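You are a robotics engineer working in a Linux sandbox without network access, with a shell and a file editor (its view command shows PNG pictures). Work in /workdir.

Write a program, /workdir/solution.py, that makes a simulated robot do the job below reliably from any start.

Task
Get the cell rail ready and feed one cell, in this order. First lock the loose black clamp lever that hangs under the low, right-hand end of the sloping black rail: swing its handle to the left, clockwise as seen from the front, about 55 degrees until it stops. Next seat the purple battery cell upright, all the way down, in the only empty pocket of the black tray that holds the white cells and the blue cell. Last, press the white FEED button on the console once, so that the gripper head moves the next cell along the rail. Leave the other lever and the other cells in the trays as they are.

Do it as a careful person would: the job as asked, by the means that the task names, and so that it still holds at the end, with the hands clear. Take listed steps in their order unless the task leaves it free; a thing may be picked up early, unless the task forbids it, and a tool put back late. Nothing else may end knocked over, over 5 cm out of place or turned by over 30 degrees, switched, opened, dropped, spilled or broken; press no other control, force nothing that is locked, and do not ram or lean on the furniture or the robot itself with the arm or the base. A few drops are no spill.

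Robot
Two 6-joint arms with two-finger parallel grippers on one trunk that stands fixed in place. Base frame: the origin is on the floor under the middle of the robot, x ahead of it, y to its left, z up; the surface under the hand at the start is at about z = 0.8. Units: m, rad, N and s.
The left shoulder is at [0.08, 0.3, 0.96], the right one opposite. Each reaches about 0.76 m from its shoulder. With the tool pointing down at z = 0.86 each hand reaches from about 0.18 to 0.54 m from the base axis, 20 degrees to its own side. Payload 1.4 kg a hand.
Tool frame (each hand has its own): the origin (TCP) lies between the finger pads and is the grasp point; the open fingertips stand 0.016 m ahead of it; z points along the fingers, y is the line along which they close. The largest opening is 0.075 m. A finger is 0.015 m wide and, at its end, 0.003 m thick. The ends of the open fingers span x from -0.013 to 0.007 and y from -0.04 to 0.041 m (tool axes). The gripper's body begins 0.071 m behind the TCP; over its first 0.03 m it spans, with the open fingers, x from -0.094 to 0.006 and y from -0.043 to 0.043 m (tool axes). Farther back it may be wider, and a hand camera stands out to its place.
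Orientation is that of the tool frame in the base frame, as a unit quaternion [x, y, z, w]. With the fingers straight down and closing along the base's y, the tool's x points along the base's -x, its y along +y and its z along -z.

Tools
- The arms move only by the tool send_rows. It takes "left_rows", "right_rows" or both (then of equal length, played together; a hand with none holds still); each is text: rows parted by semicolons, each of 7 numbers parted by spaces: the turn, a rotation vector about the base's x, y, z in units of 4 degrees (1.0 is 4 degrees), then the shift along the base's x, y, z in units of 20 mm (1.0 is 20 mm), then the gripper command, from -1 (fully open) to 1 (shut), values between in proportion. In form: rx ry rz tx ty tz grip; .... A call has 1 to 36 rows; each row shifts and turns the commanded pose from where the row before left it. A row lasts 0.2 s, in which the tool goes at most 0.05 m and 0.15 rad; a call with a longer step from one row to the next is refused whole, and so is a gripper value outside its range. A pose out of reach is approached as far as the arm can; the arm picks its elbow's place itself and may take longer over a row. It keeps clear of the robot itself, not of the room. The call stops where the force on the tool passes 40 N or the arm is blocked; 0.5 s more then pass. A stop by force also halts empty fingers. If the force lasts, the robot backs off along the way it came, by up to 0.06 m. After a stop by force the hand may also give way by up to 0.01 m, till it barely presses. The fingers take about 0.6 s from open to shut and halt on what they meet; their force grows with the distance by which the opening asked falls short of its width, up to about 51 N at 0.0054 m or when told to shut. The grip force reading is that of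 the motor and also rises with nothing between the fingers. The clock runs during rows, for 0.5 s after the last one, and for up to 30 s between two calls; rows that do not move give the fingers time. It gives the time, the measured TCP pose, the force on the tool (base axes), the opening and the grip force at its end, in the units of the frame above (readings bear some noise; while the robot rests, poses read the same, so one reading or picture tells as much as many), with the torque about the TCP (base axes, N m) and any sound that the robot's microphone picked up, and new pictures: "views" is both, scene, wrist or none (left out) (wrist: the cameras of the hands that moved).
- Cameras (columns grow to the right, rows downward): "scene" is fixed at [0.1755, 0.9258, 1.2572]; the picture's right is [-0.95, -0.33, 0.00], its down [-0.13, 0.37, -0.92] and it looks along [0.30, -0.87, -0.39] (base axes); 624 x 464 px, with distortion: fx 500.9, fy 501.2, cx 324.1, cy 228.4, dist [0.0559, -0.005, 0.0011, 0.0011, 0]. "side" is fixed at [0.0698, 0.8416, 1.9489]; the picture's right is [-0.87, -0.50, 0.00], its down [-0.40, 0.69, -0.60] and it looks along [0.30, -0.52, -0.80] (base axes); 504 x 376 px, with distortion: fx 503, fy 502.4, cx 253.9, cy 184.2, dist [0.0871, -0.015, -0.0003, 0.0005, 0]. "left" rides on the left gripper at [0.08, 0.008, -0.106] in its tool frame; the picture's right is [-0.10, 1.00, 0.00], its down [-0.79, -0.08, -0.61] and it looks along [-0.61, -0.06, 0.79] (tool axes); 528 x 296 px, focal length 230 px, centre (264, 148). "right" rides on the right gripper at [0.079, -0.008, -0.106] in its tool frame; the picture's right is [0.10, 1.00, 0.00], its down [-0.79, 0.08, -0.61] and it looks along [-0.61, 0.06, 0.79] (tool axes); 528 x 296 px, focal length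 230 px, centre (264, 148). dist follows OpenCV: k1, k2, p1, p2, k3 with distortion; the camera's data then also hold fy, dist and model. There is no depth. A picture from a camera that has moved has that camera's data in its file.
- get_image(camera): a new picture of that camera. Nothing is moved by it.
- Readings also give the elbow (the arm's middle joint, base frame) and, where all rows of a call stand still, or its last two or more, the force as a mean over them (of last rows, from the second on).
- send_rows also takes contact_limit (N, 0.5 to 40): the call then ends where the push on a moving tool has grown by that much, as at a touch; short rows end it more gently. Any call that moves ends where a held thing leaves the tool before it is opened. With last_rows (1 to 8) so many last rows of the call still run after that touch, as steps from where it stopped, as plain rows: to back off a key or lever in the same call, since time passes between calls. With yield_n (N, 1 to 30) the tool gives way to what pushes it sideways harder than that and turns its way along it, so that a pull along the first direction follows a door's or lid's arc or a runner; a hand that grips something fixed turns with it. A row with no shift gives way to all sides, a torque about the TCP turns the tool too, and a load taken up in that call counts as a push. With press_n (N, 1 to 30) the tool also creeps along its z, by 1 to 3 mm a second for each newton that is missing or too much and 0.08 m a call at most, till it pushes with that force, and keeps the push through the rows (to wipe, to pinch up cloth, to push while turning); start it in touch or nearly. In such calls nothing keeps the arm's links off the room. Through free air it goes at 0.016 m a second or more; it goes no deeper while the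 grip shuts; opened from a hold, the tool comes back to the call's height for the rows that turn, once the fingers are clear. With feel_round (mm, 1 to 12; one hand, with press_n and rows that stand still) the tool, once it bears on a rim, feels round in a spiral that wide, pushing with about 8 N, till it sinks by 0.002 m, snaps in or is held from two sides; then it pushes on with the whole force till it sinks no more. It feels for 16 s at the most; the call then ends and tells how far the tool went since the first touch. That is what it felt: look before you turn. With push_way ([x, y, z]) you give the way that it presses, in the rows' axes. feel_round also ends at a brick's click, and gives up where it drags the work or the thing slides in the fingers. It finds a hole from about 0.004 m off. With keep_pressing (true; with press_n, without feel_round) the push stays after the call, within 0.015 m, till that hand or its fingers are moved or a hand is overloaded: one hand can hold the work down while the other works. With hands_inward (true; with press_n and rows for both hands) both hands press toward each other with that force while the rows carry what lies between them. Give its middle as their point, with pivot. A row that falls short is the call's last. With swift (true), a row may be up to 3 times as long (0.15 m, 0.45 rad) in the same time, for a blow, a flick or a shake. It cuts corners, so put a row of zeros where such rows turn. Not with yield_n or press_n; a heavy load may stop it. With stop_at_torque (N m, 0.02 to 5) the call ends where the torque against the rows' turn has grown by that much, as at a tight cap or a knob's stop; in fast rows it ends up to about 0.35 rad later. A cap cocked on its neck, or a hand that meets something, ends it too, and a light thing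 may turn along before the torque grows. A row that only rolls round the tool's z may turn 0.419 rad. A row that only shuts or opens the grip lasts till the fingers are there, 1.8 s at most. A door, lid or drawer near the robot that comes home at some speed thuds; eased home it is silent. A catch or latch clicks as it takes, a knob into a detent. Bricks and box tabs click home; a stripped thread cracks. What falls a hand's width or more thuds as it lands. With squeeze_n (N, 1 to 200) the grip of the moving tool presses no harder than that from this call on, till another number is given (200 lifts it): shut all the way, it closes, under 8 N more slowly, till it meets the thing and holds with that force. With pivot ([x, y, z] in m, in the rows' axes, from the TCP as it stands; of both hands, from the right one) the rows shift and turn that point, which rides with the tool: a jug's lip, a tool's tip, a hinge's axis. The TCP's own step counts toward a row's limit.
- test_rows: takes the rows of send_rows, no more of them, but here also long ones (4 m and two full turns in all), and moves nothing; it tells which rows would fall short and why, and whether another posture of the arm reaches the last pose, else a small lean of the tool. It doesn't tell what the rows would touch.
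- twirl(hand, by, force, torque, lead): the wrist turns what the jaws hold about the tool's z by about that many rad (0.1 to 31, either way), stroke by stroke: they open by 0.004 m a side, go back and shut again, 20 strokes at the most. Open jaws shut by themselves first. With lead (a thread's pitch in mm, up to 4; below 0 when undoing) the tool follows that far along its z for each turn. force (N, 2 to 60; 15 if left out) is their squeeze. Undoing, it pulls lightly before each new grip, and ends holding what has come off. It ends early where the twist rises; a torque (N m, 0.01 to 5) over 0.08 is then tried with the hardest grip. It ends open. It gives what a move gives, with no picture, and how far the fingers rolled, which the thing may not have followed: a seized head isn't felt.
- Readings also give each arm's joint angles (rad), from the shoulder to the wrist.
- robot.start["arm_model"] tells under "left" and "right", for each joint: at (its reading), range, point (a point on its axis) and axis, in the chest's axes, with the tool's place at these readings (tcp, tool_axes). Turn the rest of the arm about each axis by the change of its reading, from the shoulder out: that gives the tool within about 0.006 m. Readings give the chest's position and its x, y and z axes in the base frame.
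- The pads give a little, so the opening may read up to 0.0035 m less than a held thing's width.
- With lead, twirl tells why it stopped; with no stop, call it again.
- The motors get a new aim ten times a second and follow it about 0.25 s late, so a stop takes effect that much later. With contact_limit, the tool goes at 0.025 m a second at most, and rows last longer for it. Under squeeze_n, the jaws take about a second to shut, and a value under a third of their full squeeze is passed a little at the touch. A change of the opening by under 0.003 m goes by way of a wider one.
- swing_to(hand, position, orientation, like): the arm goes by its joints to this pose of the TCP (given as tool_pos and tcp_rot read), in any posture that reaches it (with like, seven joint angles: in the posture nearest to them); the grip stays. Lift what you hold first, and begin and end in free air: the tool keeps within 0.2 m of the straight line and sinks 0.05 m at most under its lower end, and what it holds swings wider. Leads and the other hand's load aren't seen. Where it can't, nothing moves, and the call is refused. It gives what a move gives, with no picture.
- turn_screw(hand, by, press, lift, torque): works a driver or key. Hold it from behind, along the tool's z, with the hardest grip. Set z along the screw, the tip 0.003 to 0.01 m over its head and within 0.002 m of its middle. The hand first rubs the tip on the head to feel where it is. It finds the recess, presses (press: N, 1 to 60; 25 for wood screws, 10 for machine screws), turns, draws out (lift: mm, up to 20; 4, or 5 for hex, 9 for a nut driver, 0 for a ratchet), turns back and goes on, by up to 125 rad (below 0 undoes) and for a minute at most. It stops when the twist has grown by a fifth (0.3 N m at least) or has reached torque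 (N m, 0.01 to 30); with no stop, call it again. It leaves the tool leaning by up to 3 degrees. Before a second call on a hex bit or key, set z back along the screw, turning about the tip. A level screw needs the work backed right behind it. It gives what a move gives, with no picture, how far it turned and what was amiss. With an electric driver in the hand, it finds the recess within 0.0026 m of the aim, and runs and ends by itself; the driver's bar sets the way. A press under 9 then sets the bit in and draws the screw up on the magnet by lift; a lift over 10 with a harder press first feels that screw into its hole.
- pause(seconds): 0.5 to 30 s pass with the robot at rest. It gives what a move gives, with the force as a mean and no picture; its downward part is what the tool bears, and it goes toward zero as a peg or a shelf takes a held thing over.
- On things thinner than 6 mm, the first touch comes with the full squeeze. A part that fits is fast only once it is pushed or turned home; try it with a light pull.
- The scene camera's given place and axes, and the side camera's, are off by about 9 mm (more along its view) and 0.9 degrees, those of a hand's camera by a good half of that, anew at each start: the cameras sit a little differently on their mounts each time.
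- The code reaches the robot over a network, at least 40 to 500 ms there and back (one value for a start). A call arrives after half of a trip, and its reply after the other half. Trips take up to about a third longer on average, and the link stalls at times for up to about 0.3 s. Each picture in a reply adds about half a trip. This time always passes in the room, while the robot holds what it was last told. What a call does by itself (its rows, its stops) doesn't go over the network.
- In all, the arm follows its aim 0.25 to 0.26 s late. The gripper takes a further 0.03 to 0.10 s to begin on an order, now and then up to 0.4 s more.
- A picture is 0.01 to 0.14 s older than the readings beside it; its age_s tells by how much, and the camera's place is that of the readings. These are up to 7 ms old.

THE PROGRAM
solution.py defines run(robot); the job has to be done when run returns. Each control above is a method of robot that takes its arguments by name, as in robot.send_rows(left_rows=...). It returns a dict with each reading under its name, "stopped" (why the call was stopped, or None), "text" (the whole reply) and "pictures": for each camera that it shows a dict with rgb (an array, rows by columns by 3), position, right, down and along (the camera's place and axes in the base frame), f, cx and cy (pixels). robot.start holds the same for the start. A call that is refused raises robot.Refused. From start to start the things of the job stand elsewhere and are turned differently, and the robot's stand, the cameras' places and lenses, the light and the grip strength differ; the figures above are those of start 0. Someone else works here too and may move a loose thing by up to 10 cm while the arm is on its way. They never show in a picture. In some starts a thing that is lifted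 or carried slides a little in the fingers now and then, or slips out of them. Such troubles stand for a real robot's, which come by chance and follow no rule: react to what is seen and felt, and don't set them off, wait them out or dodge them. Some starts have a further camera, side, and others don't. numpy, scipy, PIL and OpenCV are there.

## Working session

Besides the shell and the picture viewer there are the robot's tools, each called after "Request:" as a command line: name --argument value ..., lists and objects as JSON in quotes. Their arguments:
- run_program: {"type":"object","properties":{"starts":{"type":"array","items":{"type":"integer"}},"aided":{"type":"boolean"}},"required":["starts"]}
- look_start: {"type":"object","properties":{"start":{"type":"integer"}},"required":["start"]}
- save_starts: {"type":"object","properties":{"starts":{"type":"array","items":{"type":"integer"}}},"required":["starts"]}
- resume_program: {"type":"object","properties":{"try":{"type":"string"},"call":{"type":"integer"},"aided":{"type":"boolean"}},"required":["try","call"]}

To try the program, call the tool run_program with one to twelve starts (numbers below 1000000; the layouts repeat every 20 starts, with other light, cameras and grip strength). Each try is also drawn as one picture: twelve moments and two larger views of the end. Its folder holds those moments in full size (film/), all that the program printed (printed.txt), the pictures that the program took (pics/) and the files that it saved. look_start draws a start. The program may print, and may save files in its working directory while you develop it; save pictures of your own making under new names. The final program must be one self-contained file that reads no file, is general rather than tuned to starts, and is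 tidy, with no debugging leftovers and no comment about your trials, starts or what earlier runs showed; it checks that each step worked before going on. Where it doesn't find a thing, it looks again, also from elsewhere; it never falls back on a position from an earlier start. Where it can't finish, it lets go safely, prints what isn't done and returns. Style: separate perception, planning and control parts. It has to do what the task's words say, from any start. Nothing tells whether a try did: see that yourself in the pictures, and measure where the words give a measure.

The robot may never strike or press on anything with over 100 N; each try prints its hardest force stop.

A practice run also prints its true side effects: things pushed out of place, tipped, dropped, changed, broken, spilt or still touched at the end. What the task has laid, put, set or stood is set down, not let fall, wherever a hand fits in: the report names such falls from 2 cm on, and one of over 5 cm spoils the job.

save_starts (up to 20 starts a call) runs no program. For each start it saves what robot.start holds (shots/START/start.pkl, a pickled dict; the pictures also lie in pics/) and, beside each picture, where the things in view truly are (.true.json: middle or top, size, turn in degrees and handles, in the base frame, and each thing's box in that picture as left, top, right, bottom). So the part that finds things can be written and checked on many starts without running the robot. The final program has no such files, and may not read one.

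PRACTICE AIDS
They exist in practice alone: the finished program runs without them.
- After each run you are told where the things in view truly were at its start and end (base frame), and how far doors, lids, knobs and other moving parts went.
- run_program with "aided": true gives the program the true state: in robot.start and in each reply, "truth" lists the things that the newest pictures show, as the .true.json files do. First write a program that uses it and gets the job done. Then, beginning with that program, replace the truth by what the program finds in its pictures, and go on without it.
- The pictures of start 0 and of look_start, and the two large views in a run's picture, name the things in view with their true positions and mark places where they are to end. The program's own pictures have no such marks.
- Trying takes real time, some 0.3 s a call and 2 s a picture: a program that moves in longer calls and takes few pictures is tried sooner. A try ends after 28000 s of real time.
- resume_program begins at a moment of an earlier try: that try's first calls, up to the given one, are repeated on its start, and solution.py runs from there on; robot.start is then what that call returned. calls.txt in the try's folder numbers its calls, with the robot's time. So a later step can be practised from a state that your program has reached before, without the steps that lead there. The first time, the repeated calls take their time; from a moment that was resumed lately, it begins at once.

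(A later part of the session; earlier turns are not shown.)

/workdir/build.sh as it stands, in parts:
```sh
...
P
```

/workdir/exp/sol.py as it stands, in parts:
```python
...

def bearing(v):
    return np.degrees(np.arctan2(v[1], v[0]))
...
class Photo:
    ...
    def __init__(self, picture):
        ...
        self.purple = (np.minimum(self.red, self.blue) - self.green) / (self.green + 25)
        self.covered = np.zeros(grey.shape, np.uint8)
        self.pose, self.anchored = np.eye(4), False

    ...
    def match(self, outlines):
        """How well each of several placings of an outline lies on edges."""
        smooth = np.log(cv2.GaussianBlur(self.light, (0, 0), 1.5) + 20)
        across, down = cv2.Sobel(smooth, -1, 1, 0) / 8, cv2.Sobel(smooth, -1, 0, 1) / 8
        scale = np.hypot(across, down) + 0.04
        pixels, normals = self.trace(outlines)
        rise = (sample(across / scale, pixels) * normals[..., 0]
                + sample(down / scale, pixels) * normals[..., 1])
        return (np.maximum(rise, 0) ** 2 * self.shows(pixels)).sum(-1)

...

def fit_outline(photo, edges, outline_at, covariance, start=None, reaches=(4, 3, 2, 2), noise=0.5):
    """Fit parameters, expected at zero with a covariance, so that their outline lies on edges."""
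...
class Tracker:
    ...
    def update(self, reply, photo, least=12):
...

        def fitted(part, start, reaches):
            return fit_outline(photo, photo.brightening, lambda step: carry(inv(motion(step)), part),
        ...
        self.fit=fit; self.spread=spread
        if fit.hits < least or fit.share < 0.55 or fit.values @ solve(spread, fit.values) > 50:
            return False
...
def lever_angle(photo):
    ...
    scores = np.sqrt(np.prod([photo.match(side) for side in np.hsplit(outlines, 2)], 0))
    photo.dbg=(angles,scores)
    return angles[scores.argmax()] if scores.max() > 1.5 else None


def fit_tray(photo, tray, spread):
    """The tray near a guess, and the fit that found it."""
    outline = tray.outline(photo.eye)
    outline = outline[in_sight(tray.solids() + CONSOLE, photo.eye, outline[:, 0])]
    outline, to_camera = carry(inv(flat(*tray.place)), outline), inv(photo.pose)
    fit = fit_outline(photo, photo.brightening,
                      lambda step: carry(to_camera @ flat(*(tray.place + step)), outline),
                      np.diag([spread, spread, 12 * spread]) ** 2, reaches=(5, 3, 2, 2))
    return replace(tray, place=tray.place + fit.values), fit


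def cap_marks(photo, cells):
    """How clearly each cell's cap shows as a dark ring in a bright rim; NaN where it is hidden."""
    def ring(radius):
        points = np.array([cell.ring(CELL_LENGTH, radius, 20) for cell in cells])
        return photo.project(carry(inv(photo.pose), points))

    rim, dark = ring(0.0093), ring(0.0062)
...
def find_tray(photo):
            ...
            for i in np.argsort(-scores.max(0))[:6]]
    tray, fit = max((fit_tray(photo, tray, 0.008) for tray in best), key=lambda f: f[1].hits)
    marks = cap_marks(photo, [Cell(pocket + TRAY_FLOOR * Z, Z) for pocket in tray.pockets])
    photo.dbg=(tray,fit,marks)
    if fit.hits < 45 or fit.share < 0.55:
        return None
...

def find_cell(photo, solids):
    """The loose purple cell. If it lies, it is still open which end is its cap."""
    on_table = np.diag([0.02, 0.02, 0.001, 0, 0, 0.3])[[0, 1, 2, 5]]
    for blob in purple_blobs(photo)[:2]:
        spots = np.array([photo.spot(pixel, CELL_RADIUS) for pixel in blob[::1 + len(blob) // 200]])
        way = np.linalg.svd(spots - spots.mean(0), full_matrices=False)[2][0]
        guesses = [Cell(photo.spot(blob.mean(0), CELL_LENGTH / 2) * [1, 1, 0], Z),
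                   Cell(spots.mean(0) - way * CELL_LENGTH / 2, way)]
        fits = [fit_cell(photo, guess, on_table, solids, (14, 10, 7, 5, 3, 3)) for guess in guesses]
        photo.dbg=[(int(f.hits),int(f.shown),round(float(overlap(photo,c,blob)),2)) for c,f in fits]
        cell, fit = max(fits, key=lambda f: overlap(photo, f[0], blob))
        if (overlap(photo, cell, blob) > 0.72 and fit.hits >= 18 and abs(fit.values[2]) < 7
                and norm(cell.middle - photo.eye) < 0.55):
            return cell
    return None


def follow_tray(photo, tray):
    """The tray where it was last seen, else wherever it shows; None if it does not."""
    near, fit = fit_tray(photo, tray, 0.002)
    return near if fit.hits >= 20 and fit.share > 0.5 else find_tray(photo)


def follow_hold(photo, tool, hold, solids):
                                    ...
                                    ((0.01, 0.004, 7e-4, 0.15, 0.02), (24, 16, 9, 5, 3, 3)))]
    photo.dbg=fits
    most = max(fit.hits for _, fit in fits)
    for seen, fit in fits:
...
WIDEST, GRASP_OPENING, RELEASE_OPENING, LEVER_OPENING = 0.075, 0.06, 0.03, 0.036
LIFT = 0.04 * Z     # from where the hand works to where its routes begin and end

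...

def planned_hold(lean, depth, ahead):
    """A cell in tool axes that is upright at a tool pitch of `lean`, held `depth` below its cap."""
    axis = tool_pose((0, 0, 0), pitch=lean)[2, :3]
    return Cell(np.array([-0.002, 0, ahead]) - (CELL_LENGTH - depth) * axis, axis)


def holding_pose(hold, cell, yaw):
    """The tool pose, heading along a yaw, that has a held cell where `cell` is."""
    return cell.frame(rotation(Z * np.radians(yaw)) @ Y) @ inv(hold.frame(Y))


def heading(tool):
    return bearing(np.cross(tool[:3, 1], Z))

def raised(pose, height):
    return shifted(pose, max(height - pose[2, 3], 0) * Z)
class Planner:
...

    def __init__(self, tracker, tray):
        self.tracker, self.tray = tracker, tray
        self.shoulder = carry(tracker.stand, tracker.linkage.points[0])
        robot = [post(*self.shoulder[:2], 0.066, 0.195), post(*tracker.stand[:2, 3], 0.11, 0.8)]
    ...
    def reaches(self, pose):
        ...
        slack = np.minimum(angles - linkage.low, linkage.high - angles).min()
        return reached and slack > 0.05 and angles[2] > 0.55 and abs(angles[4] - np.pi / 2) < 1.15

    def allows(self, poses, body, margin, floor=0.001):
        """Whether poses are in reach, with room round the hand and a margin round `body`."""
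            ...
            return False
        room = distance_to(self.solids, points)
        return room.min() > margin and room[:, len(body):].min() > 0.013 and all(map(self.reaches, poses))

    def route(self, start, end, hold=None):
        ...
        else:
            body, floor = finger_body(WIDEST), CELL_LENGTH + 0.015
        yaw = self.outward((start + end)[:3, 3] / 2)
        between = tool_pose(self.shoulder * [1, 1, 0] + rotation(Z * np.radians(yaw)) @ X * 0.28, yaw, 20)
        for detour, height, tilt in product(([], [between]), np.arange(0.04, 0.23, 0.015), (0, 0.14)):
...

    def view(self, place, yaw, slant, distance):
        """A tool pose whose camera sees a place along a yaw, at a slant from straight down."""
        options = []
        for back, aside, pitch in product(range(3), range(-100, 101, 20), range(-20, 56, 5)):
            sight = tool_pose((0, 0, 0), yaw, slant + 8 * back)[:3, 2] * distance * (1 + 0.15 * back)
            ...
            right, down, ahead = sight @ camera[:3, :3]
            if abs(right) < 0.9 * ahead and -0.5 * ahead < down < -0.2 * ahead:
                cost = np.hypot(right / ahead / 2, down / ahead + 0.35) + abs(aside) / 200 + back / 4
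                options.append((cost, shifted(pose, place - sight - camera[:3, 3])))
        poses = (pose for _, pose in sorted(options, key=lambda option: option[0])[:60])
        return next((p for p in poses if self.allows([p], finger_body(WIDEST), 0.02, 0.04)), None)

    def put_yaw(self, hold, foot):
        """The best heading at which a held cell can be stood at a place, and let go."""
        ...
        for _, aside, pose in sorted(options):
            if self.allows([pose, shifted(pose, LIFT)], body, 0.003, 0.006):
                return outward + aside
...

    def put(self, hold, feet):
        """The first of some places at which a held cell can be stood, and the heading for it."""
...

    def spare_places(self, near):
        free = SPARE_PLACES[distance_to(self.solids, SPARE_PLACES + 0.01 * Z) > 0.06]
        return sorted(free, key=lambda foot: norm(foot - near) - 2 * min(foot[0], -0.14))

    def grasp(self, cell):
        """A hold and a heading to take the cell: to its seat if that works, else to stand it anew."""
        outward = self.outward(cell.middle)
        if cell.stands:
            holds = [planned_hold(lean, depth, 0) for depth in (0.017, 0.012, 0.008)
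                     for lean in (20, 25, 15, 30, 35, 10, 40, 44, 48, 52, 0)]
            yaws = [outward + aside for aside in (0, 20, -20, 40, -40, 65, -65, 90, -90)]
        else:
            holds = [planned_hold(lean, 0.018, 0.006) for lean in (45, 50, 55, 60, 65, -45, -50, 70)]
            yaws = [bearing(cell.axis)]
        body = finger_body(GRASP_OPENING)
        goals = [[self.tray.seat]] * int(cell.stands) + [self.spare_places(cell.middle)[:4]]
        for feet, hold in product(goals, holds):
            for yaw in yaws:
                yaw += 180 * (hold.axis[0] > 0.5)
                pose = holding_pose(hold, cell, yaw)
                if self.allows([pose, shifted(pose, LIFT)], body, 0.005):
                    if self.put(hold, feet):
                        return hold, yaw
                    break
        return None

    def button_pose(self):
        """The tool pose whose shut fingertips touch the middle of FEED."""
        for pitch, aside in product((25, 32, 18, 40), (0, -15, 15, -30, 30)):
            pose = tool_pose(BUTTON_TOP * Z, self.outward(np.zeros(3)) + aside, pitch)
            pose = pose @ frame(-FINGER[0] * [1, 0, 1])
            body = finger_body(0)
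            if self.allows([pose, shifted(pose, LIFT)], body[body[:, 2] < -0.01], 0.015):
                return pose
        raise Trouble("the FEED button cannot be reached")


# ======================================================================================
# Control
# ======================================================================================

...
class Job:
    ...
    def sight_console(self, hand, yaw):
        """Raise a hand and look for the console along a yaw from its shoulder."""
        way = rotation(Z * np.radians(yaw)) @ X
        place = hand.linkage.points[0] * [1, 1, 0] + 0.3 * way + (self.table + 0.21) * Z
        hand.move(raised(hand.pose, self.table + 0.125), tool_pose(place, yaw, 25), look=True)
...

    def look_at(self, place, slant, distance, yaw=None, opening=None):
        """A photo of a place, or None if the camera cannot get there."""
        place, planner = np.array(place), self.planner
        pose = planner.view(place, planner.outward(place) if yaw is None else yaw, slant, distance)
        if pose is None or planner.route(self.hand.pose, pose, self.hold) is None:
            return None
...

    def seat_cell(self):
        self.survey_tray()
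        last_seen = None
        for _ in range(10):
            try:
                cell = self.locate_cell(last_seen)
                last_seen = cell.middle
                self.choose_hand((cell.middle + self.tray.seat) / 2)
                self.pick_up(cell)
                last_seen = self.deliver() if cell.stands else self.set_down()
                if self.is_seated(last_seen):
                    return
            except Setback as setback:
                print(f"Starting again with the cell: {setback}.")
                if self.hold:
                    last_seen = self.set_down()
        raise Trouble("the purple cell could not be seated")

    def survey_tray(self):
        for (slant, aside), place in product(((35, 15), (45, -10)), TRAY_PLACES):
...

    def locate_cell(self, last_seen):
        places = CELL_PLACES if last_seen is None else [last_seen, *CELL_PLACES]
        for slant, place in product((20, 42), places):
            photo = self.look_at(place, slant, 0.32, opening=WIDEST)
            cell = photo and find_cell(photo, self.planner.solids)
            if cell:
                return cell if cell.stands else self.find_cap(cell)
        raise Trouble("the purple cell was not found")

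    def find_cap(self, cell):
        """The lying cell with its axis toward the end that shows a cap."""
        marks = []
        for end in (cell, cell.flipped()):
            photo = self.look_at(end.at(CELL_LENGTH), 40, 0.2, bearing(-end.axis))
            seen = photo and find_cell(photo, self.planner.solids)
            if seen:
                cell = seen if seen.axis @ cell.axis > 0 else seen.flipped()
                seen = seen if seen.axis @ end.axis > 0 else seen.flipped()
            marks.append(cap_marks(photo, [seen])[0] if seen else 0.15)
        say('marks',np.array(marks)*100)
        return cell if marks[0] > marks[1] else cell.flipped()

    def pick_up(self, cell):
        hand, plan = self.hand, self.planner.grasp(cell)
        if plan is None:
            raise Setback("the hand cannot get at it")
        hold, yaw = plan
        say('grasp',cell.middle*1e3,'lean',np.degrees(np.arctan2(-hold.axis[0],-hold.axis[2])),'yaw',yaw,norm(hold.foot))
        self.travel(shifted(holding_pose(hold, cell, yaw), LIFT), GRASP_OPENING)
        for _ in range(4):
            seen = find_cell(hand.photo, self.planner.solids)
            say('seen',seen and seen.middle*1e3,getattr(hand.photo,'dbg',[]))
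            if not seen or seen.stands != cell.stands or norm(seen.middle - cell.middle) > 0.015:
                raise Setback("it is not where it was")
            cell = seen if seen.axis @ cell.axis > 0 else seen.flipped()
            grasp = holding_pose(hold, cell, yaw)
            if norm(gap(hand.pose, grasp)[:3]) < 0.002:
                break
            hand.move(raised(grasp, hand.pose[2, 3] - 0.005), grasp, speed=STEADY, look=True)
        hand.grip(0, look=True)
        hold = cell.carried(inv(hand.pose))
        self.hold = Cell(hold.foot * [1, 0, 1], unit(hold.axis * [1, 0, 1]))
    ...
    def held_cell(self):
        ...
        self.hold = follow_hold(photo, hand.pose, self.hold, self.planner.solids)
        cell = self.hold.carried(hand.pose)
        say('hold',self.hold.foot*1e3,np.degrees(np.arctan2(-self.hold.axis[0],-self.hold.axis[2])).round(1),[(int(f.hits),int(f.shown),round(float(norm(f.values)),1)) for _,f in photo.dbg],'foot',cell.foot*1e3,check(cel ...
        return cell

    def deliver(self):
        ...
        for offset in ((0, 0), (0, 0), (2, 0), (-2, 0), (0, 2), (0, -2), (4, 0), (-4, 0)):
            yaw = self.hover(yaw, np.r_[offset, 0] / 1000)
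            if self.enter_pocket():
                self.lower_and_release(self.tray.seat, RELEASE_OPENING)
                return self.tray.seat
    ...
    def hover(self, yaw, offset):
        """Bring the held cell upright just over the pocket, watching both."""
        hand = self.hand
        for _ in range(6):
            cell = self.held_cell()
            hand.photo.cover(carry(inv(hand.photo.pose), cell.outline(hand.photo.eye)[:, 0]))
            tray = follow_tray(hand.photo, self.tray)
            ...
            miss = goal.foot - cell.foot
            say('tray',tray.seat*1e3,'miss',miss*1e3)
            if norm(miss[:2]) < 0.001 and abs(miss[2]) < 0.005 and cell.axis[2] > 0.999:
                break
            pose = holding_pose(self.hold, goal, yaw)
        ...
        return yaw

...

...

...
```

```bash
cd /workdir && python3 - <<'P'
from ed import *
# ---- photo
sub('src/c_photo.py',
'''        self.covered = np.zeros(grey.shape, np.uint8)
''','''        smooth = np.log(cv2.GaussianBlur(self.light, (0, 0), 1.5) + 20)
        rise = np.dstack([cv2.Sobel(smooth, -1, 1, 0), cv2.Sobel(smooth, -1, 0, 1)]) / 8
        self.rise = rise / (norm(rise, axis=2, keepdims=True) + 0.04)
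        self.covered = np.zeros(grey.shape, np.uint8)
''',
'''        smooth = np.log(cv2.GaussianBlur(self.light, (0, 0), 1.5) + 20)
        across, down = cv2.Sobel(smooth, -1, 1, 0) / 8, cv2.Sobel(smooth, -1, 0, 1) / 8
        scale = np.hypot(across, down) + 0.04
        pixels, normals = self.trace(outlines)
        rise = (sample(across / scale, pixels) * normals[..., 0]
                + sample(down / scale, pixels) * normals[..., 1])
''','''        pixels, normals = self.trace(outlines)
        rise = (sample(self.rise, pixels) * normals).sum(-1)
''',
'''def fit_outline(photo,''','''def best_start(photo, outline_at, mean, covariance):
    """Of many parameters drawn round a mean, those whose outline lies best on edges."""
    starts = np.vstack([mean, np.random.default_rng(0).multivariate_normal(mean, covariance, 500)])
    return starts[photo.match(np.array([outline_at(start) for start in starts])).argmax()]


def fit_outline(photo,''')
cut('src/c_photo.py','        def fitted(part, start, reaches):','        if fit.hits < least','''        def placing(part):
            return lambda step: carry(inv(motion(step)), part)

        def fitted(part, start, reaches):
            return fit_outline(photo, photo.brightening, placing(part), spread, start, reaches)

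        fit = fitted(outline, None, (5, 3, 2, 2))
        if fit.share < 0.75:
            console = outline[carry(expected, outline)[:, 0, 0] < 0.1]
            rough = fitted(console, None, (12, 9, 7, 5, 3, 2))
            start = best_start(photo, placing(outline), rough.values, 4 * rough.covariance)
            fit = max(fit, fitted(outline, start, (5, 3, 2, 2)), key=lambda f: f.hits)
''')
# ---- things
sub('src/d_things.py','    photo.dbg=(angles,scores)\n','','    photo.dbg=(tray,fit,marks)\n','','    photo.dbg=fits\n','','    photo.dbg=fit\n','')
cut('src/d_things.py','def fit_tray','def cap_marks','''def fit_tray(photo, tray, spread):
    """The tray near a guess, and the fit that found it."""
    outline = tray.outline(photo.eye)
    steep = unit(photo.eye - outline[:, 0])[:, 2] > 0.3
    outline = outline[steep & in_sight(tray.solids() + CONSOLE, photo.eye, outline[:, 0])]
    outline, to_camera = carry(inv(flat(*tray.place)), outline), inv(photo.pose)
    covariance = np.diag([spread, spread, 12 * spread]) ** 2

    def outline_at(step):
        return carry(to_camera @ flat(*(tray.place + step)), outline)

    start = best_start(photo, outline_at, np.zeros(3), covariance / 4)
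    fit = fit_outline(photo, photo.brightening, outline_at, covariance, start)
    return replace(tray, place=tray.place + fit.values), fit


''')
sub('src/d_things.py','fit_tray(photo, tray, 0.008)','fit_tray(photo, tray, 0.005)')
cut('src/d_things.py','def find_cell','def follow_tray','''def find_cell(photo, solids):
    """The loose purple cell; which of its ends is the cap is left open."""
    on_table = np.diag([0.02, 0.02, 0, 0, 0, 0.3])[[0, 1, 5]]
    for blob in purple_blobs(photo)[:2]:
        spots = np.array([photo.spot(pixel, CELL_RADIUS) for pixel in blob[::1 + len(blob) // 200]])
        way = np.linalg.svd(spots - spots.mean(0), full_matrices=False)[2][0]
        guesses = [Cell(photo.spot(blob.mean(0), CELL_LENGTH / 2) * [1, 1, 0], Z),
                   Cell(spots.mean(0) - way * CELL_LENGTH / 2, way)]
        fits = [fit_cell(photo, guess, on_table, solids, (14, 10, 7, 5, 3, 3)) for guess in guesses]
        cell, fit = max(fits, key=lambda f: overlap(photo, f[0], blob))
        if overlap(photo, cell, blob) > 0.72 and fit.hits >= 18 and norm(cell.middle - photo.eye) < 0.55:
            return cell
    return None


def follow_cell(photo, cell, solids):
    """The loose cell, if it still is about where it was."""
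    freedom = np.diag([0.004, 0.004, 0.001, 0, 0, 0.05])[[0, 1, 2, 5]]
    seen, fit = fit_cell(photo, cell, freedom, solids, (12, 8, 5, 3, 3))
    return seen if fit.hits >= 18 and fit.share > 0.65 and norm(fit.values) < 5 else None


''')
# ---- planning
cut('src/e_planning.py','def heading(tool)','def raised','''def heading_along(hold, cell):
    """The yaw at which a hold takes a lying cell from above."""
    return bearing(cell.axis) + 180 * (hold.axis[0] > 0)


''')
sub('src/e_planning.py',
'''    def __init__(self, tracker, tray):
        self.tracker, self.tray = tracker, tray
''','''    def __init__(self, tracker, tray, reserve=0.0):
        self.tracker, self.tray, self.reserve = tracker, tray, reserve
''',
'''        return reached and slack > 0.05 and angles[2] > 0.55 and abs(angles[4] - np.pi / 2) < 1.15
''','''        slack = min(slack - 0.03, angles[2] - 0.5, 1.18 - abs(angles[4] - np.pi / 2))
        return reached and slack > 20 * self.reserve
''',
'''        room = distance_to(self.solids, points)
        return room.min() > margin and room[:, len(body):].min() > 0.013 and all(map(self.reaches, poses))
''','''        room = distance_to(self.solids, points) - self.reserve
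        clear = room.min() > margin and room[:, len(body):].min() > 0.01
        return clear and all(map(self.reaches, poses))
''',
'range(-20, 56, 5)','range(-60, 56, 5)',
'''-0.5 * ahead < down < -0.2 * ahead:
                cost = np.hypot(right / ahead / 2, down / ahead + 0.35) + abs(aside) / 200 + back / 4
''','''-0.42 * ahead < down < -0.12 * ahead:
                cost = np.hypot(right / ahead / 2, down / ahead + 0.27) + abs(aside) / 200 + back / 8
''',
'''        poses = (pose for _, pose in sorted(options, key=lambda option: option[0])[:60])
        return next((p for p in poses if self.allows([p], finger_body(WIDEST), 0.02, 0.04)), None)
''','''        poses = (pose for _, pose in sorted(options, key=lambda option: option[0]))
        return next((p for p in poses if self.allows([p], finger_body(WIDEST), 0.02, OVER_CELL)), None)
''',
'finger_body(WIDEST), CELL_LENGTH + 0.015','finger_body(WIDEST), OVER_CELL',
'''LIFT = 0.04 * Z ''','''OVER_CELL = CELL_LENGTH + 0.014
LIFT = 0.04 * Z ''',
'body, 0.003, 0.006)','body, 0.001, 0.006)')
cut('src/e_planning.py','    def put(self, hold, feet):','    def button_pose','''    def spare_places(self, near):
        free = SPARE_PLACES[distance_to(self.solids, SPARE_PLACES + 0.01 * Z) > 0.06]
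        return sorted(free, key=lambda foot: norm(foot - near) - 2 * min(foot[0], -0.14))

    def standing_rest(self, hold, places):
        """A held cell as stood on the first place where that works, and the heading for it."""
        choices = ((Cell(foot, Z), self.put_yaw(hold, foot)) for foot in places)
        return next((choice for choice in choices if choice[1] is not None), None)

    def lying_rest(self, hold, places):
        """The same for a cell that is laid down, with its cap away from the arm if possible."""
        for place, aside in product(places, (0, 45, -45, 90, -90)):
            way = rotation(Z * np.radians(self.outward(place) + aside)) @ X
            goal = Cell(place + CELL_RADIUS * Z - way * CELL_LENGTH / 2, way)
            pose = holding_pose(hold, goal, heading_along(hold, goal))
            if self.allows([pose, shifted(pose, LIFT)], finger_body(GRASP_OPENING), 0.01, -0.002):
                return goal, heading_along(hold, goal)
        return None

    def grasp(self, cell):
        """A hold and a heading to take the cell: to seat it, else to stand it, else to turn it."""
        def to_seat(hold):
            return self.put_yaw(hold, self.tray.seat) is not None

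        def to_stand(hold):
            return self.standing_rest(hold, self.spare_places(cell.middle)[:4])

        def to_lay(hold):
            return self.lying_rest(hold, self.spare_places(cell.middle)[:4])

        upright = [planned_hold(lean, depth, 0) for depth in (0.017, 0.012, 0.008)
                   for lean in (20, 25, 15, 30, 35, 10, 40, 44, 48, 52, 0)]
        slanted = [planned_hold(lean, 0.018, 0.006) for lean in (45, 50, 55, 60, 65, -45, -50, 70)]
        crosswise = [planned_hold(sign * lean, depth, 0.005) for depth in (0.035, 0.015, 0.055)
                     for lean in (90, 75, 105, 60, 120) for sign in (1, -1)]
        if not cell.stands:
            options = [*product([to_stand], slanted), *product([to_lay], crosswise)]
        elif cell.axis[2] > 0:
            options = product([to_seat, to_stand], upright)
        else:
            options = product([to_lay], map(Cell.flipped, slanted))
        for purpose, hold in options:
            yaw = self.grasp_yaw(hold, cell)
            if yaw is not None and purpose(hold):
                return hold, yaw
        return None

    def grasp_yaw(self, hold, cell):
        around = self.outward(cell.middle) + np.array([0, 20, -20, 40, -40, 65, -65, 90, -90])
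        for yaw in around if cell.stands else [heading_along(hold, cell)]:
            pose = holding_pose(hold, cell, yaw)
            if self.allows([pose, shifted(pose, LIFT)], finger_body(GRASP_OPENING), 0.002):
                return yaw
        return None

''')
# ---- job
cut('src/g_job.py','    def seat_cell(self):','    def survey_tray','''    def seat_cell(self):
        last_seen = None
        for _ in range(10):
            try:
                self.survey_tray()
                cell = self.locate_cell(last_seen)
                last_seen = cell.middle
                self.choose_hand((cell.middle + self.tray.seat) / 2)
                self.pick_up(cell)
                last_seen = self.deliver() if cell.axis[2] > 0.5 else self.set_down()
                if self.is_seated(last_seen):
                    return
            except Setback as setback:
                print(f"Starting again with the cell: {setback}.")
                if self.hold:
                    last_seen = self.set_down()
        raise Trouble("the purple cell could not be seated")

''')
cut('src/g_job.py','    def locate_cell','        hand.grip(0, look=True)','''    def locate_cell(self, last_seen):
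        places = CELL_PLACES if last_seen is None else [last_seen, *CELL_PLACES]
        for slant, place in product((20, 42), places):
            photo = self.look_at(place, slant, 0.32, opening=WIDEST)
            cell = photo and find_cell(photo, self.planner.solids)
            if cell:
                photo = self.look_at(cell.middle, 28, 0.22) or photo
                cell = find_cell(photo, self.planner.solids)
            if cell:
                return self.find_cap(cell, photo)
        raise Trouble("the purple cell was not found")

    def find_cap(self, cell, photo):
        """The cell with its axis toward the end that shows the cap."""
        if cell.stands:
            return cell.flipped() if cap_marks(photo, [cell])[0] < CAP_MARK else cell
        marks = []
        for end in (cell, cell.flipped()):
            photo = self.look_at(end.at(CELL_LENGTH), 35, 0.22, bearing(-end.axis))
            seen = photo and follow_cell(photo, end, self.planner.solids)
            marks.append(cap_marks(photo, [seen])[0] if seen else np.nan)
        first, second = np.nan_to_num(marks, nan=CAP_MARK)
        return cell if first > second else cell.flipped()

    def pick_up(self, cell):
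        hand = self.hand
        plan = Planner(hand.tracker, self.tray, reserve=0.003).grasp(cell) or self.planner.grasp(cell)
        if plan is None:
            raise Setback("the hand cannot get at it")
        hold, yaw = plan
        self.travel(shifted(holding_pose(hold, cell, yaw), LIFT), GRASP_OPENING)
        for tolerance in (0.002, 0.002, 0.002, 0.003, 0.003, 0.004):
            seen = follow_cell(hand.photo, cell, self.planner.solids)
            if seen is None:
                raise Setback("it is not where it was")
            grasp = holding_pose(hold, seen, yaw)
            if norm(gap(hand.pose, grasp)[:3]) < tolerance:
                break
            hand.move(raised(grasp, hand.pose[2, 3] - 0.005), grasp, speed=STEADY, look=True)
        else:
            raise Setback("the fingers do not get round it")
''')
sub('src/g_job.py','hold = cell.carried(inv(hand.pose))','hold = seen.carried(inv(hand.pose))',
'''        cell = self.hold.carried(hand.pose)
        say('hold',self.hold.foot*1e3,np.degrees(np.arctan2(-self.hold.axis[0],-self.hold.axis[2])).round(1),[(int(f.hits),int(f.shown),round(float(norm(f.values)),1)) for _,f in photo.dbg],'foot',cell.foot*1e3,check(cell))
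        return cell
''','''        return self.hold.carried(hand.pose)
''',
'''            say('tray',tray.seat*1e3,'miss',miss*1e3)\n''','',
'''            say('seated',cell and (cell.foot*1e3,cell.axis*57),photo and (photo.dbg.hits,photo.dbg.shown))\n''','',
'''            say('feed',clicked,feeding)\n''','',
'''            yaw = self.hover(yaw, np.r_[offset, 0] / 1000)
            if self.enter_pocket():
''','''            if self.hover(yaw, np.r_[offset, 0] / 1000) and self.enter_pocket():
''',
'''        for _ in range(6):
            cell = self.held_cell()
''','''        for tolerance in (0.001, 0.001, 0.001, 0.001, 0.0015, 0.0015, 0.002):
            cell = self.held_cell()
''',
'''            if norm(miss[:2]) < 0.001 and abs(miss[2]) < 0.005 and cell.axis[2] > 0.999:
                break
''','''            if norm(miss[:2]) < tolerance and miss[2] > -0.005 and cell.axis[2] > 0.999:
                return True
''',
'''speed=SLOW, look=True)
        return yaw
''','''speed=SLOW, look=True)
        return False
''',
'just over the pocket, watching both."""','just over the pocket, watching both; tells whether it is there."""')
sub('src/d_things.py','def cap_marks','CAP_MARK = 0.05     # a cap marks more than this, a cell\'s plain bottom less\n\n\ndef cap_marks')
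P
cat >> exp/log.py <<'P'
def _wrap(name,fmt):
    f=globals()[name]
    def g(*a,**k):
        FITS.clear();r=f(*a,**k);say('  ',name,None if r is None else fmt(r,*a),' '.join(FITS[-6:]));return r
    globals()[name]=g
FITS=[];_fit0=fit_outline
def fit_outline(*a,**k):
    f=_fit0(*a,**k);FITS.append(f'{f.hits}/{f.shown}');return f
_lean=lambda h:round(float(np.degrees(np.arctan2(-h.axis[0],-h.axis[2]))),1)
_c=lambda c,*a:f'{c.middle*1e3} ax {c.axis*57} {check(c)}'
for _n in('find_cell','follow_cell','seated_cell'): _wrap(_n,_c)
for _n in('find_tray','follow_tray'): _wrap(_n,lambda t,*a:f'{t.seat*1e3} {np.degrees(t.place[2]):.1f}')
_wrap('follow_hold',lambda h,p,tool,*a:f'{h.foot*1e3} lean {_lean(h)} foot {h.carried(tool).foot*1e3} {check(h.carried(tool))}')
_wrap('lever_angle',lambda r,*a:r);_wrap('text_changed',lambda r,*a:r)
_cm0=cap_marks
def cap_marks(*a): r=_cm0(*a);say('   marks',(r*100).round());return r
_g0=Planner.grasp
def _g(s,c): r=_g0(s,c);say('   grasp',s.reserve,r and (_lean(r[0]),(r[0].foot*1e3).round(),round(float(r[1]))));return r
Planner.grasp=_g
_print0=print
def print(*a): say('PRINT',*a);_print0(*a)
P
sed -i "s/r.get('sound') or ''/r.get('heard') or '','' if s.photo is None or s.photo.anchored else 'UNANCHORED'/" exp/log.py
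grep -n "say(\|dbg\|check(" src/*.py; ./build.sh solution.py exp/log.py && ./build.sh exp/sol.py exp/log.py
cd exp && python3 - <<'P'
import re
s=open('t6.py').read()
s=s.replace("t0=time.time();g=P.grasp(cell)","t0=time.time();g=Planner(P.tracker,P.tray,.003).grasp(cell)").replace("P.put(hold,P.spare_places(c))","P.standing_rest(hold,P.spare_places(c))").replace("35,.26","35,.3").replace("20,.28","20,.32")
s=s.replace("P.button_pose();","z+=[P.view(cell.middle,P.outward(cell.middle),28,.22) is not None]+[P.view(e.at(.07),bearing(-e.axis),35,.22) is not None for e in (cell,cell.flipped()) if k==12];P.button_pose();")
open('t6.py','w').write(s)
P
python3 t6.py
```

```text
0 lean 20 depth 17 yaw 4 put 33 out 29 route [20, 48, 48] 111111111 1111111111111111111111100 1111 4.1s
1 lean 20 depth 17 yaw 19 put 36 out 36 route [93, 93, 48] 111101111 1111111111111111110110101 1111 5.8s
2 lean 40 depth 17 yaw 15 put 30 out 30 route [79, 79, 48] 111101111 1111111111111111110110100 1111 6.4s
3 lean 20 depth 17 yaw 40 put 25 out 25 route [93, 93, 48] 111111111 1111111111111111111111100 1111 4.2s
4 lean 20 depth 17 yaw 49 put 36 out 36 route [93, 93, 48] 111101111 1111111111111111110111100 1111 5.6s
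5 lean 35 depth 17 yaw -1 put 24 out 20 route [94, 94, 48] 111111111 1111111111111111111111100 1111 4.9s
6 lean 20 depth 17 yaw 34 put 30 out 30 route [93, 93, 48] 111111111 1111111111111111111111100 1111 4.5s
7 lean 30 depth 17 yaw 12 put 25 out 21 route [94, 94, 48] 111111111 1111111111111111111111100 1111 4.6s
8 lean 20 depth 17 yaw 16 put 24 out 24 route [93, 93, 48] 111111111 1111111111111111111111100 1111 4.5s
9 lean 20 depth 17 yaw -16 put 23 out 23 route [21, 49, 48] 111111111 1111111111111111111111100 1111 4.2s
10 lean 20 depth 17 yaw 43 put 28 out 28 route [93, 93, 48] 111111111 1111111111111111111111100 1111 4.1s
11 lean 20 depth 17 yaw 43 put 35 out 35 route [93, 93, 48] 111101111 1111111111111111110111101 1111 5.4s
12 lean 55 depth 14 yaw 25 put 66 out 30 route None 111111111 1111111111111111111111100 111100 4.7s
13 lean 48 depth 8 yaw 33 put 4 out 28 route [100, 100, 48] 111101111 1111111111111111111111101 1111 7.5s
14 lean 40 depth 17 yaw 26 put 30 out 30 route [93, 93, 48] 111101111 1111111111111111110110100 1111 6.7s
15 lean 40 depth 17 yaw -0 put 11 out 19 route [93, 93, 48] 111111111 1111111111111111111111100 1111 4.3s
16 lean 35 depth 17 yaw 26 put 28 out 20 route [94, 94, 48] 111111111 1111111111111111111111100 1111 4.1s
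17 lean 20 depth 17 yaw 59 put 37 out 37 route [93, 93, 48] 111101111 1111111101111111110110100 1111 5.2s
18 lean 30 depth 17 yaw -3 put 33 out 21 route [94, 94, 48] 111111111 1111111111111111111111100 1111 4.2s
19 lean 20 depth 17 yaw 33 put 36 out 36 route [93, 93, 48] 111101111 1111111111111111110110100 1111 5.6s
```

```bash
cd /workdir && python3 - <<'P'
from ed import *
cut('src/e_planning.py','    def view(self','    def put_yaw','''    def view(self, place, yaw, slant, distance, floor):
        """A tool pose whose camera sees a place along a yaw, at a slant from straight down."""
        options = []
        for aside, pitch in product(range(-100, 101, 20), range(-60, 56, 5)):
            pose = tool_pose((0, 0, 0), self.outward(place) + aside, pitch)
            camera = pose @ self.tracker.mount
            for back, swerve in product(range(3), (0, 30, -30)):
                sight = direction(yaw + swerve, slant + 8 * back) * distance * (1 + 0.15 * back)
                right, down, ahead = sight @ camera[:3, :3]
                if abs(right) < 0.9 * ahead and -0.52 * ahead < down < -0.12 * ahead:
                    cost = (0.6 * (right / ahead) ** 2 + 10 * (down / ahead + 0.27) ** 2
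                            + abs(aside) / 200 + back / 8 + abs(swerve) / 70)
                    options.append((cost, shifted(pose, place - sight - camera[:3, 3])))
        poses = (pose for _, pose in sorted(options, key=lambda option: option[0])[:300])
        body = finger_body(WIDEST)
        return next((pose for pose in poses if self.allows([pose], body, 0.02, floor)), None)

''')
sub('src/e_planning.py','rotation(Z * np.radians(yaw)) @ X * 0.28','0.28 * direction(yaw)',
'rotation(Z * np.radians(self.outward(place) + aside)) @ X','direction(self.outward(place) + aside)',
'cell.frame(rotation(Z * np.radians(yaw)) @ Y)','cell.frame(direction(yaw + 90))')
sub('src/a_geometry.py','def bearing(v):','''def direction(yaw, pitch=90.0):
    """The way that the fingers point at such angles."""
    yaw, pitch = np.radians([yaw, pitch])
    return np.array([np.cos(yaw) * np.sin(pitch), np.sin(yaw) * np.sin(pitch), -np.cos(pitch)])


def bearing(v):''')
sub('src/g_job.py','''        way = rotation(Z * np.radians(yaw)) @ X
''','','0.3 * way','0.3 * direction(yaw)',
'yaw=None, opening=None):','yaw=None, opening=None, floor=OVER_CELL):',
'''        pose = planner.view(place, planner.outward(place) if yaw is None else yaw, slant, distance)
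''','''        yaw = planner.outward(place) if yaw is None else yaw
        pose = planner.view(place, yaw, slant, distance, floor)
''','35, 0.22, bearing(-end.axis))','35, 0.22, bearing(-end.axis), floor=0.03)')
P
./build.sh solution.py exp/log.py && ./build.sh exp/sol.py exp/log.py
cd exp && cat > t12.py <<'P'
from t6 import *
P,c=setup(12);R=Planner(P.tracker,P.tray,.003)
for m in [c,np.array([-.18,-.1,0]),np.array([-.11,-.1,0]),np.array([-.085,-.05,0]),np.array([-.26,.02,0])][int(sys.argv[1])::2]:
    s=''
    for d in range(25,385,45):
        a=direction(d);cell=Cell(m+.0103*Z-.035*a,a);t0=time.time()
        v=[int(P.view(e.at(.07),bearing(-e.axis),35,.22,.03) is not None) for e in (cell,cell.flipped())]
        g=R.grasp(cell) or P.grasp(cell)
        s+=f' | {d}: {v[0]}{v[1]} {g and lean(g[0])} {time.time()-t0:.0f}s'
    print(m*1e3,s)
P
(python3 t12.py 0 & python3 t12.py 1; wait)
```

```text
[-180. -100.    0.]  | 25: 11 None 0s | 70: 11 60 0s | 115: 11 50 0s | 160: 11 None 0s | 205: 11 None 0s | 250: 11 50 0s | 295: 11 65 0s | 340: 11 None 0s
[-85. -50.   0.]  | 25: 01 None 0s | 70: 11 None 0s | 115: 11 None 0s | 160: 11 None 0s | 205: 10 None 0s | 250: 11 50 0s | 295: 11 None 0s | 340: 11 None 0s
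[-242.  -98.    0.]  | 25: 11 55 0s | 70: 11 50 0s | 115: 11 50 0s | 160: 11 None 0s | 205: 11 None 0s | 250: 11 50 0s | 295: 11 50 0s | 340: 11 60 0s
[-110. -100.    0.]  | 25: 11 None 0s | 70: 11 None 0s | 115: 11 60 0s | 160: 11 None 0s | 205: 11 None 0s | 250: 11 50 0s | 295: 11 None 0s | 340: 11 None 0s
[-260.   20.    0.]  | 25: 11 None 0s | 70: 11 65 0s | 115: 11 50 0s | 160: 11 None 0s | 205: 11 None 0s | 250: 11 50 0s | 295: 11 50 0s | 340: 11 55 0s
```

```bash
cd /workdir && python3 - <<'P'
from ed import *
sub('src/e_planning.py','''def planned_hold(lean, depth, ahead):
    """A cell in tool axes that is upright at a tool pitch of `lean`, held `depth` below its cap."""
    axis = tool_pose((0, 0, 0), pitch=lean)[2, :3]
    return Cell(np.array([-0.002, 0, ahead]) - (CELL_LENGTH - depth) * axis, axis)
''','''def planned_hold(lean, depth, where):
    """A cell in tool axes that is upright at a tool pitch of `lean`, held `depth` below its cap."""
    axis = tool_pose((0, 0, 0), pitch=lean)[2, :3]
    return Cell(where - (CELL_LENGTH - depth) * axis, axis)
''','planned_hold(lean, depth, 0)','planned_hold(lean, depth, IN_PADS)',
'planned_hold(lean, 0.018, 0.006) for lean in (45, 50, 55, 60, 65, -45, -50, 70)','planned_hold(lean, 0.018, IN_TIPS) for lean in (55, 60, 50, 65, 70, -45, -50)',
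'depth, 0.005) for','depth, IN_TIPS) for',
'OVER_CELL = CELL','IN_PADS, IN_TIPS = -0.002 * X, 0.008 * Z    # where a standing and a lying cell are held\nOVER_CELL = CELL',
'floor=0.001','floor=0.0',', 0.01, -0.002):',', 0.01, -0.003):')
P
./build.sh solution.py exp/log.py && ./build.sh exp/sol.py exp/log.py
cd exp;(python3 t12.py 0 & python3 t12.py 1; wait)
```

```text
[-180. -100.    0.]  | 25: 11 90 0s | 70: 11 60 0s | 115: 11 55 0s | 160: 11 -45 0s | 205: 11 -45 0s | 250: 11 55 0s | 295: 11 65 0s | 340: 11 90 0s
[-85. -50.   0.]  | 25: 01 105 0s | 70: 11 105 0s | 115: 11 90 0s | 160: 11 -45 0s | 205: 10 -45 0s | 250: 11 55 0s | 295: 11 90 0s | 340: 11 105 0s
[-242.  -98.    0.]  | 25: 11 60 0s | 70: 11 60 0s | 115: 11 55 0s | 160: 11 -90 0s | 205: 11 -90 0s | 250: 11 55 0s | 295: 11 55 0s | 340: 11 60 0s
[-110. -100.    0.]  | 25: 11 90 0s | 70: 11 90 0s | 115: 11 65 0s | 160: 11 -45 0s | 205: 11 -45 0s | 250: 11 55 0s | 295: 11 90 0s | 340: 11 90 0s
[-260.   20.    0.]  | 25: 11 90 0s | 70: 11 65 0s | 115: 11 55 0s | 160: 11 -50 0s | 205: 11 -90 0s | 250: 11 55 0s | 295: 11 55 0s | 340: 11 55 0s
```

```bash
cd /workdir && python3 - <<'P'
from ed import *
cut('src/e_planning.py','        upright = [planned_hold','        for purpose, hold','''        if not cell.stands:
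            options = [*product([to_stand], SLANTED_HOLDS), *product([to_lay], CROSSWISE_HOLDS)]
        elif cell.axis[2] > 0:
            options = product([to_seat, to_stand], UPRIGHT_HOLDS)
        else:
            options = product([to_lay], map(Cell.flipped, SLANTED_HOLDS))
''')
sub('src/e_planning.py','def holding_pose(','''UPRIGHT_HOLDS = [planned_hold(lean, depth, IN_PADS) for depth in (0.017, 0.012, 0.008)
                 for lean in (20, 25, 15, 30, 35, 10, 40, 44, 48, 52, 0)]
SLANTED_HOLDS = [planned_hold(lean, 0.018, IN_TIPS) for lean in (55, 60, 50, 65, 70, -45, -50)]
CROSSWISE_HOLDS = [planned_hold(sign * lean, depth, IN_TIPS) for depth in (0.035, 0.015, 0.055)
                   for lean in (90, 75, 105, 60, 120) for sign in (1, -1)]


def holding_pose(''')
cut('src/e_planning.py','    def lying_rest','    def grasp(self','''    def lying_rest(self, hold, places):
        """The same for a cell that is laid down so that another hold can stand it up."""
        body = finger_body(GRASP_OPENING)
        for place, aside in product(places, (100, -100, 80, -80, 180, 140, -140, 50, -50, 0)):
            way = direction(self.outward(place) + aside)
            goal = Cell(place + CELL_RADIUS * Z - way * CELL_LENGTH / 2, way)
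            pose = holding_pose(hold, goal, heading_along(hold, goal))
            if (self.allows([pose, shifted(pose, LIFT)], body, 0.01, -0.003)
                    and any(self.grasp_yaw(other, goal) is not None for other in SLANTED_HOLDS)):
                return goal, heading_along(hold, goal)
        return None

''')
cut('src/g_job.py','    def lower_and_release','    def is_seated','''    def lower_and_release(self, goal, opening):
        hand = self.hand
        drop = goal.middle[2] - self.hold.carried(hand.pose).middle[2]
        hand.press(shifted(hand.pose, drop * Z), push=downward(2), look=True)
        self.held_cell()
        hand.press(hand.pose)
        hand.grip(opening)
        self.hold = None
        hand.move(shifted(hand.pose, LIFT), speed=STEADY)

    def set_down(self):
        """Stand the held cell on a free part of the table, or else lay it there."""
        planner = self.planner
        places = planner.spare_places(self.hand.pose[:3, 3])
        plan = planner.standing_rest(self.hold, places) or planner.lying_rest(self.hold, places)
        if plan is None:
            raise Trouble("there is no place to put the cell down")
        goal, yaw = plan
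        self.travel(shifted(holding_pose(self.hold, goal, yaw), 0.025 * Z))
        self.held_cell()
        self.hand.move(shifted(holding_pose(self.hold, goal, yaw), 0.008 * Z), speed=STEADY)
        self.lower_and_release(goal, GRASP_OPENING)
        return goal.middle

''')
sub('src/g_job.py','self.lower_and_release(self.tray.seat, RELEASE_OPENING)','self.lower_and_release(Cell(self.tray.seat, Z), RELEASE_OPENING)')
P
./build.sh solution.py exp/log.py && ./build.sh exp/sol.py exp/log.py
cd exp;(python3 t12.py 0 & python3 t12.py 1; wait)
```

```text
[-180. -100.    0.]  | 25: 11 90 0s | 70: 11 60 0s | 115: 11 55 0s | 160: 11 -45 0s | 205: 11 -45 0s | 250: 11 55 0s | 295: 11 65 0s | 340: 11 90 0s
[-85. -50.   0.]  | 25: 01 105 0s | 70: 11 105 0s | 115: 11 90 0s | 160: 11 -45 0s | 205: 10 -45 0s | 250: 11 55 0s | 295: 11 90 0s | 340: 11 105 0s
[-242.  -98.    0.]  | 25: 11 60 0s | 70: 11 60 0s | 115: 11 55 0s | 160: 11 -90 0s | 205: 11 -90 0s | 250: 11 55 0s | 295: 11 55 0s | 340: 11 60 0s
[-110. -100.    0.]  | 25: 11 90 0s | 70: 11 90 0s | 115: 11 65 0s | 160: 11 -45 0s | 205: 11 -45 0s | 250: 11 55 0s | 295: 11 90 0s | 340: 11 90 0s
[-260.   20.    0.]  | 25: 11 90 0s | 70: 11 65 0s | 115: 11 55 0s | 160: 11 -50 0s | 205: 11 -90 0s | 250: 11 55 0s | 295: 11 55 0s | 340: 11 55 0s
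```

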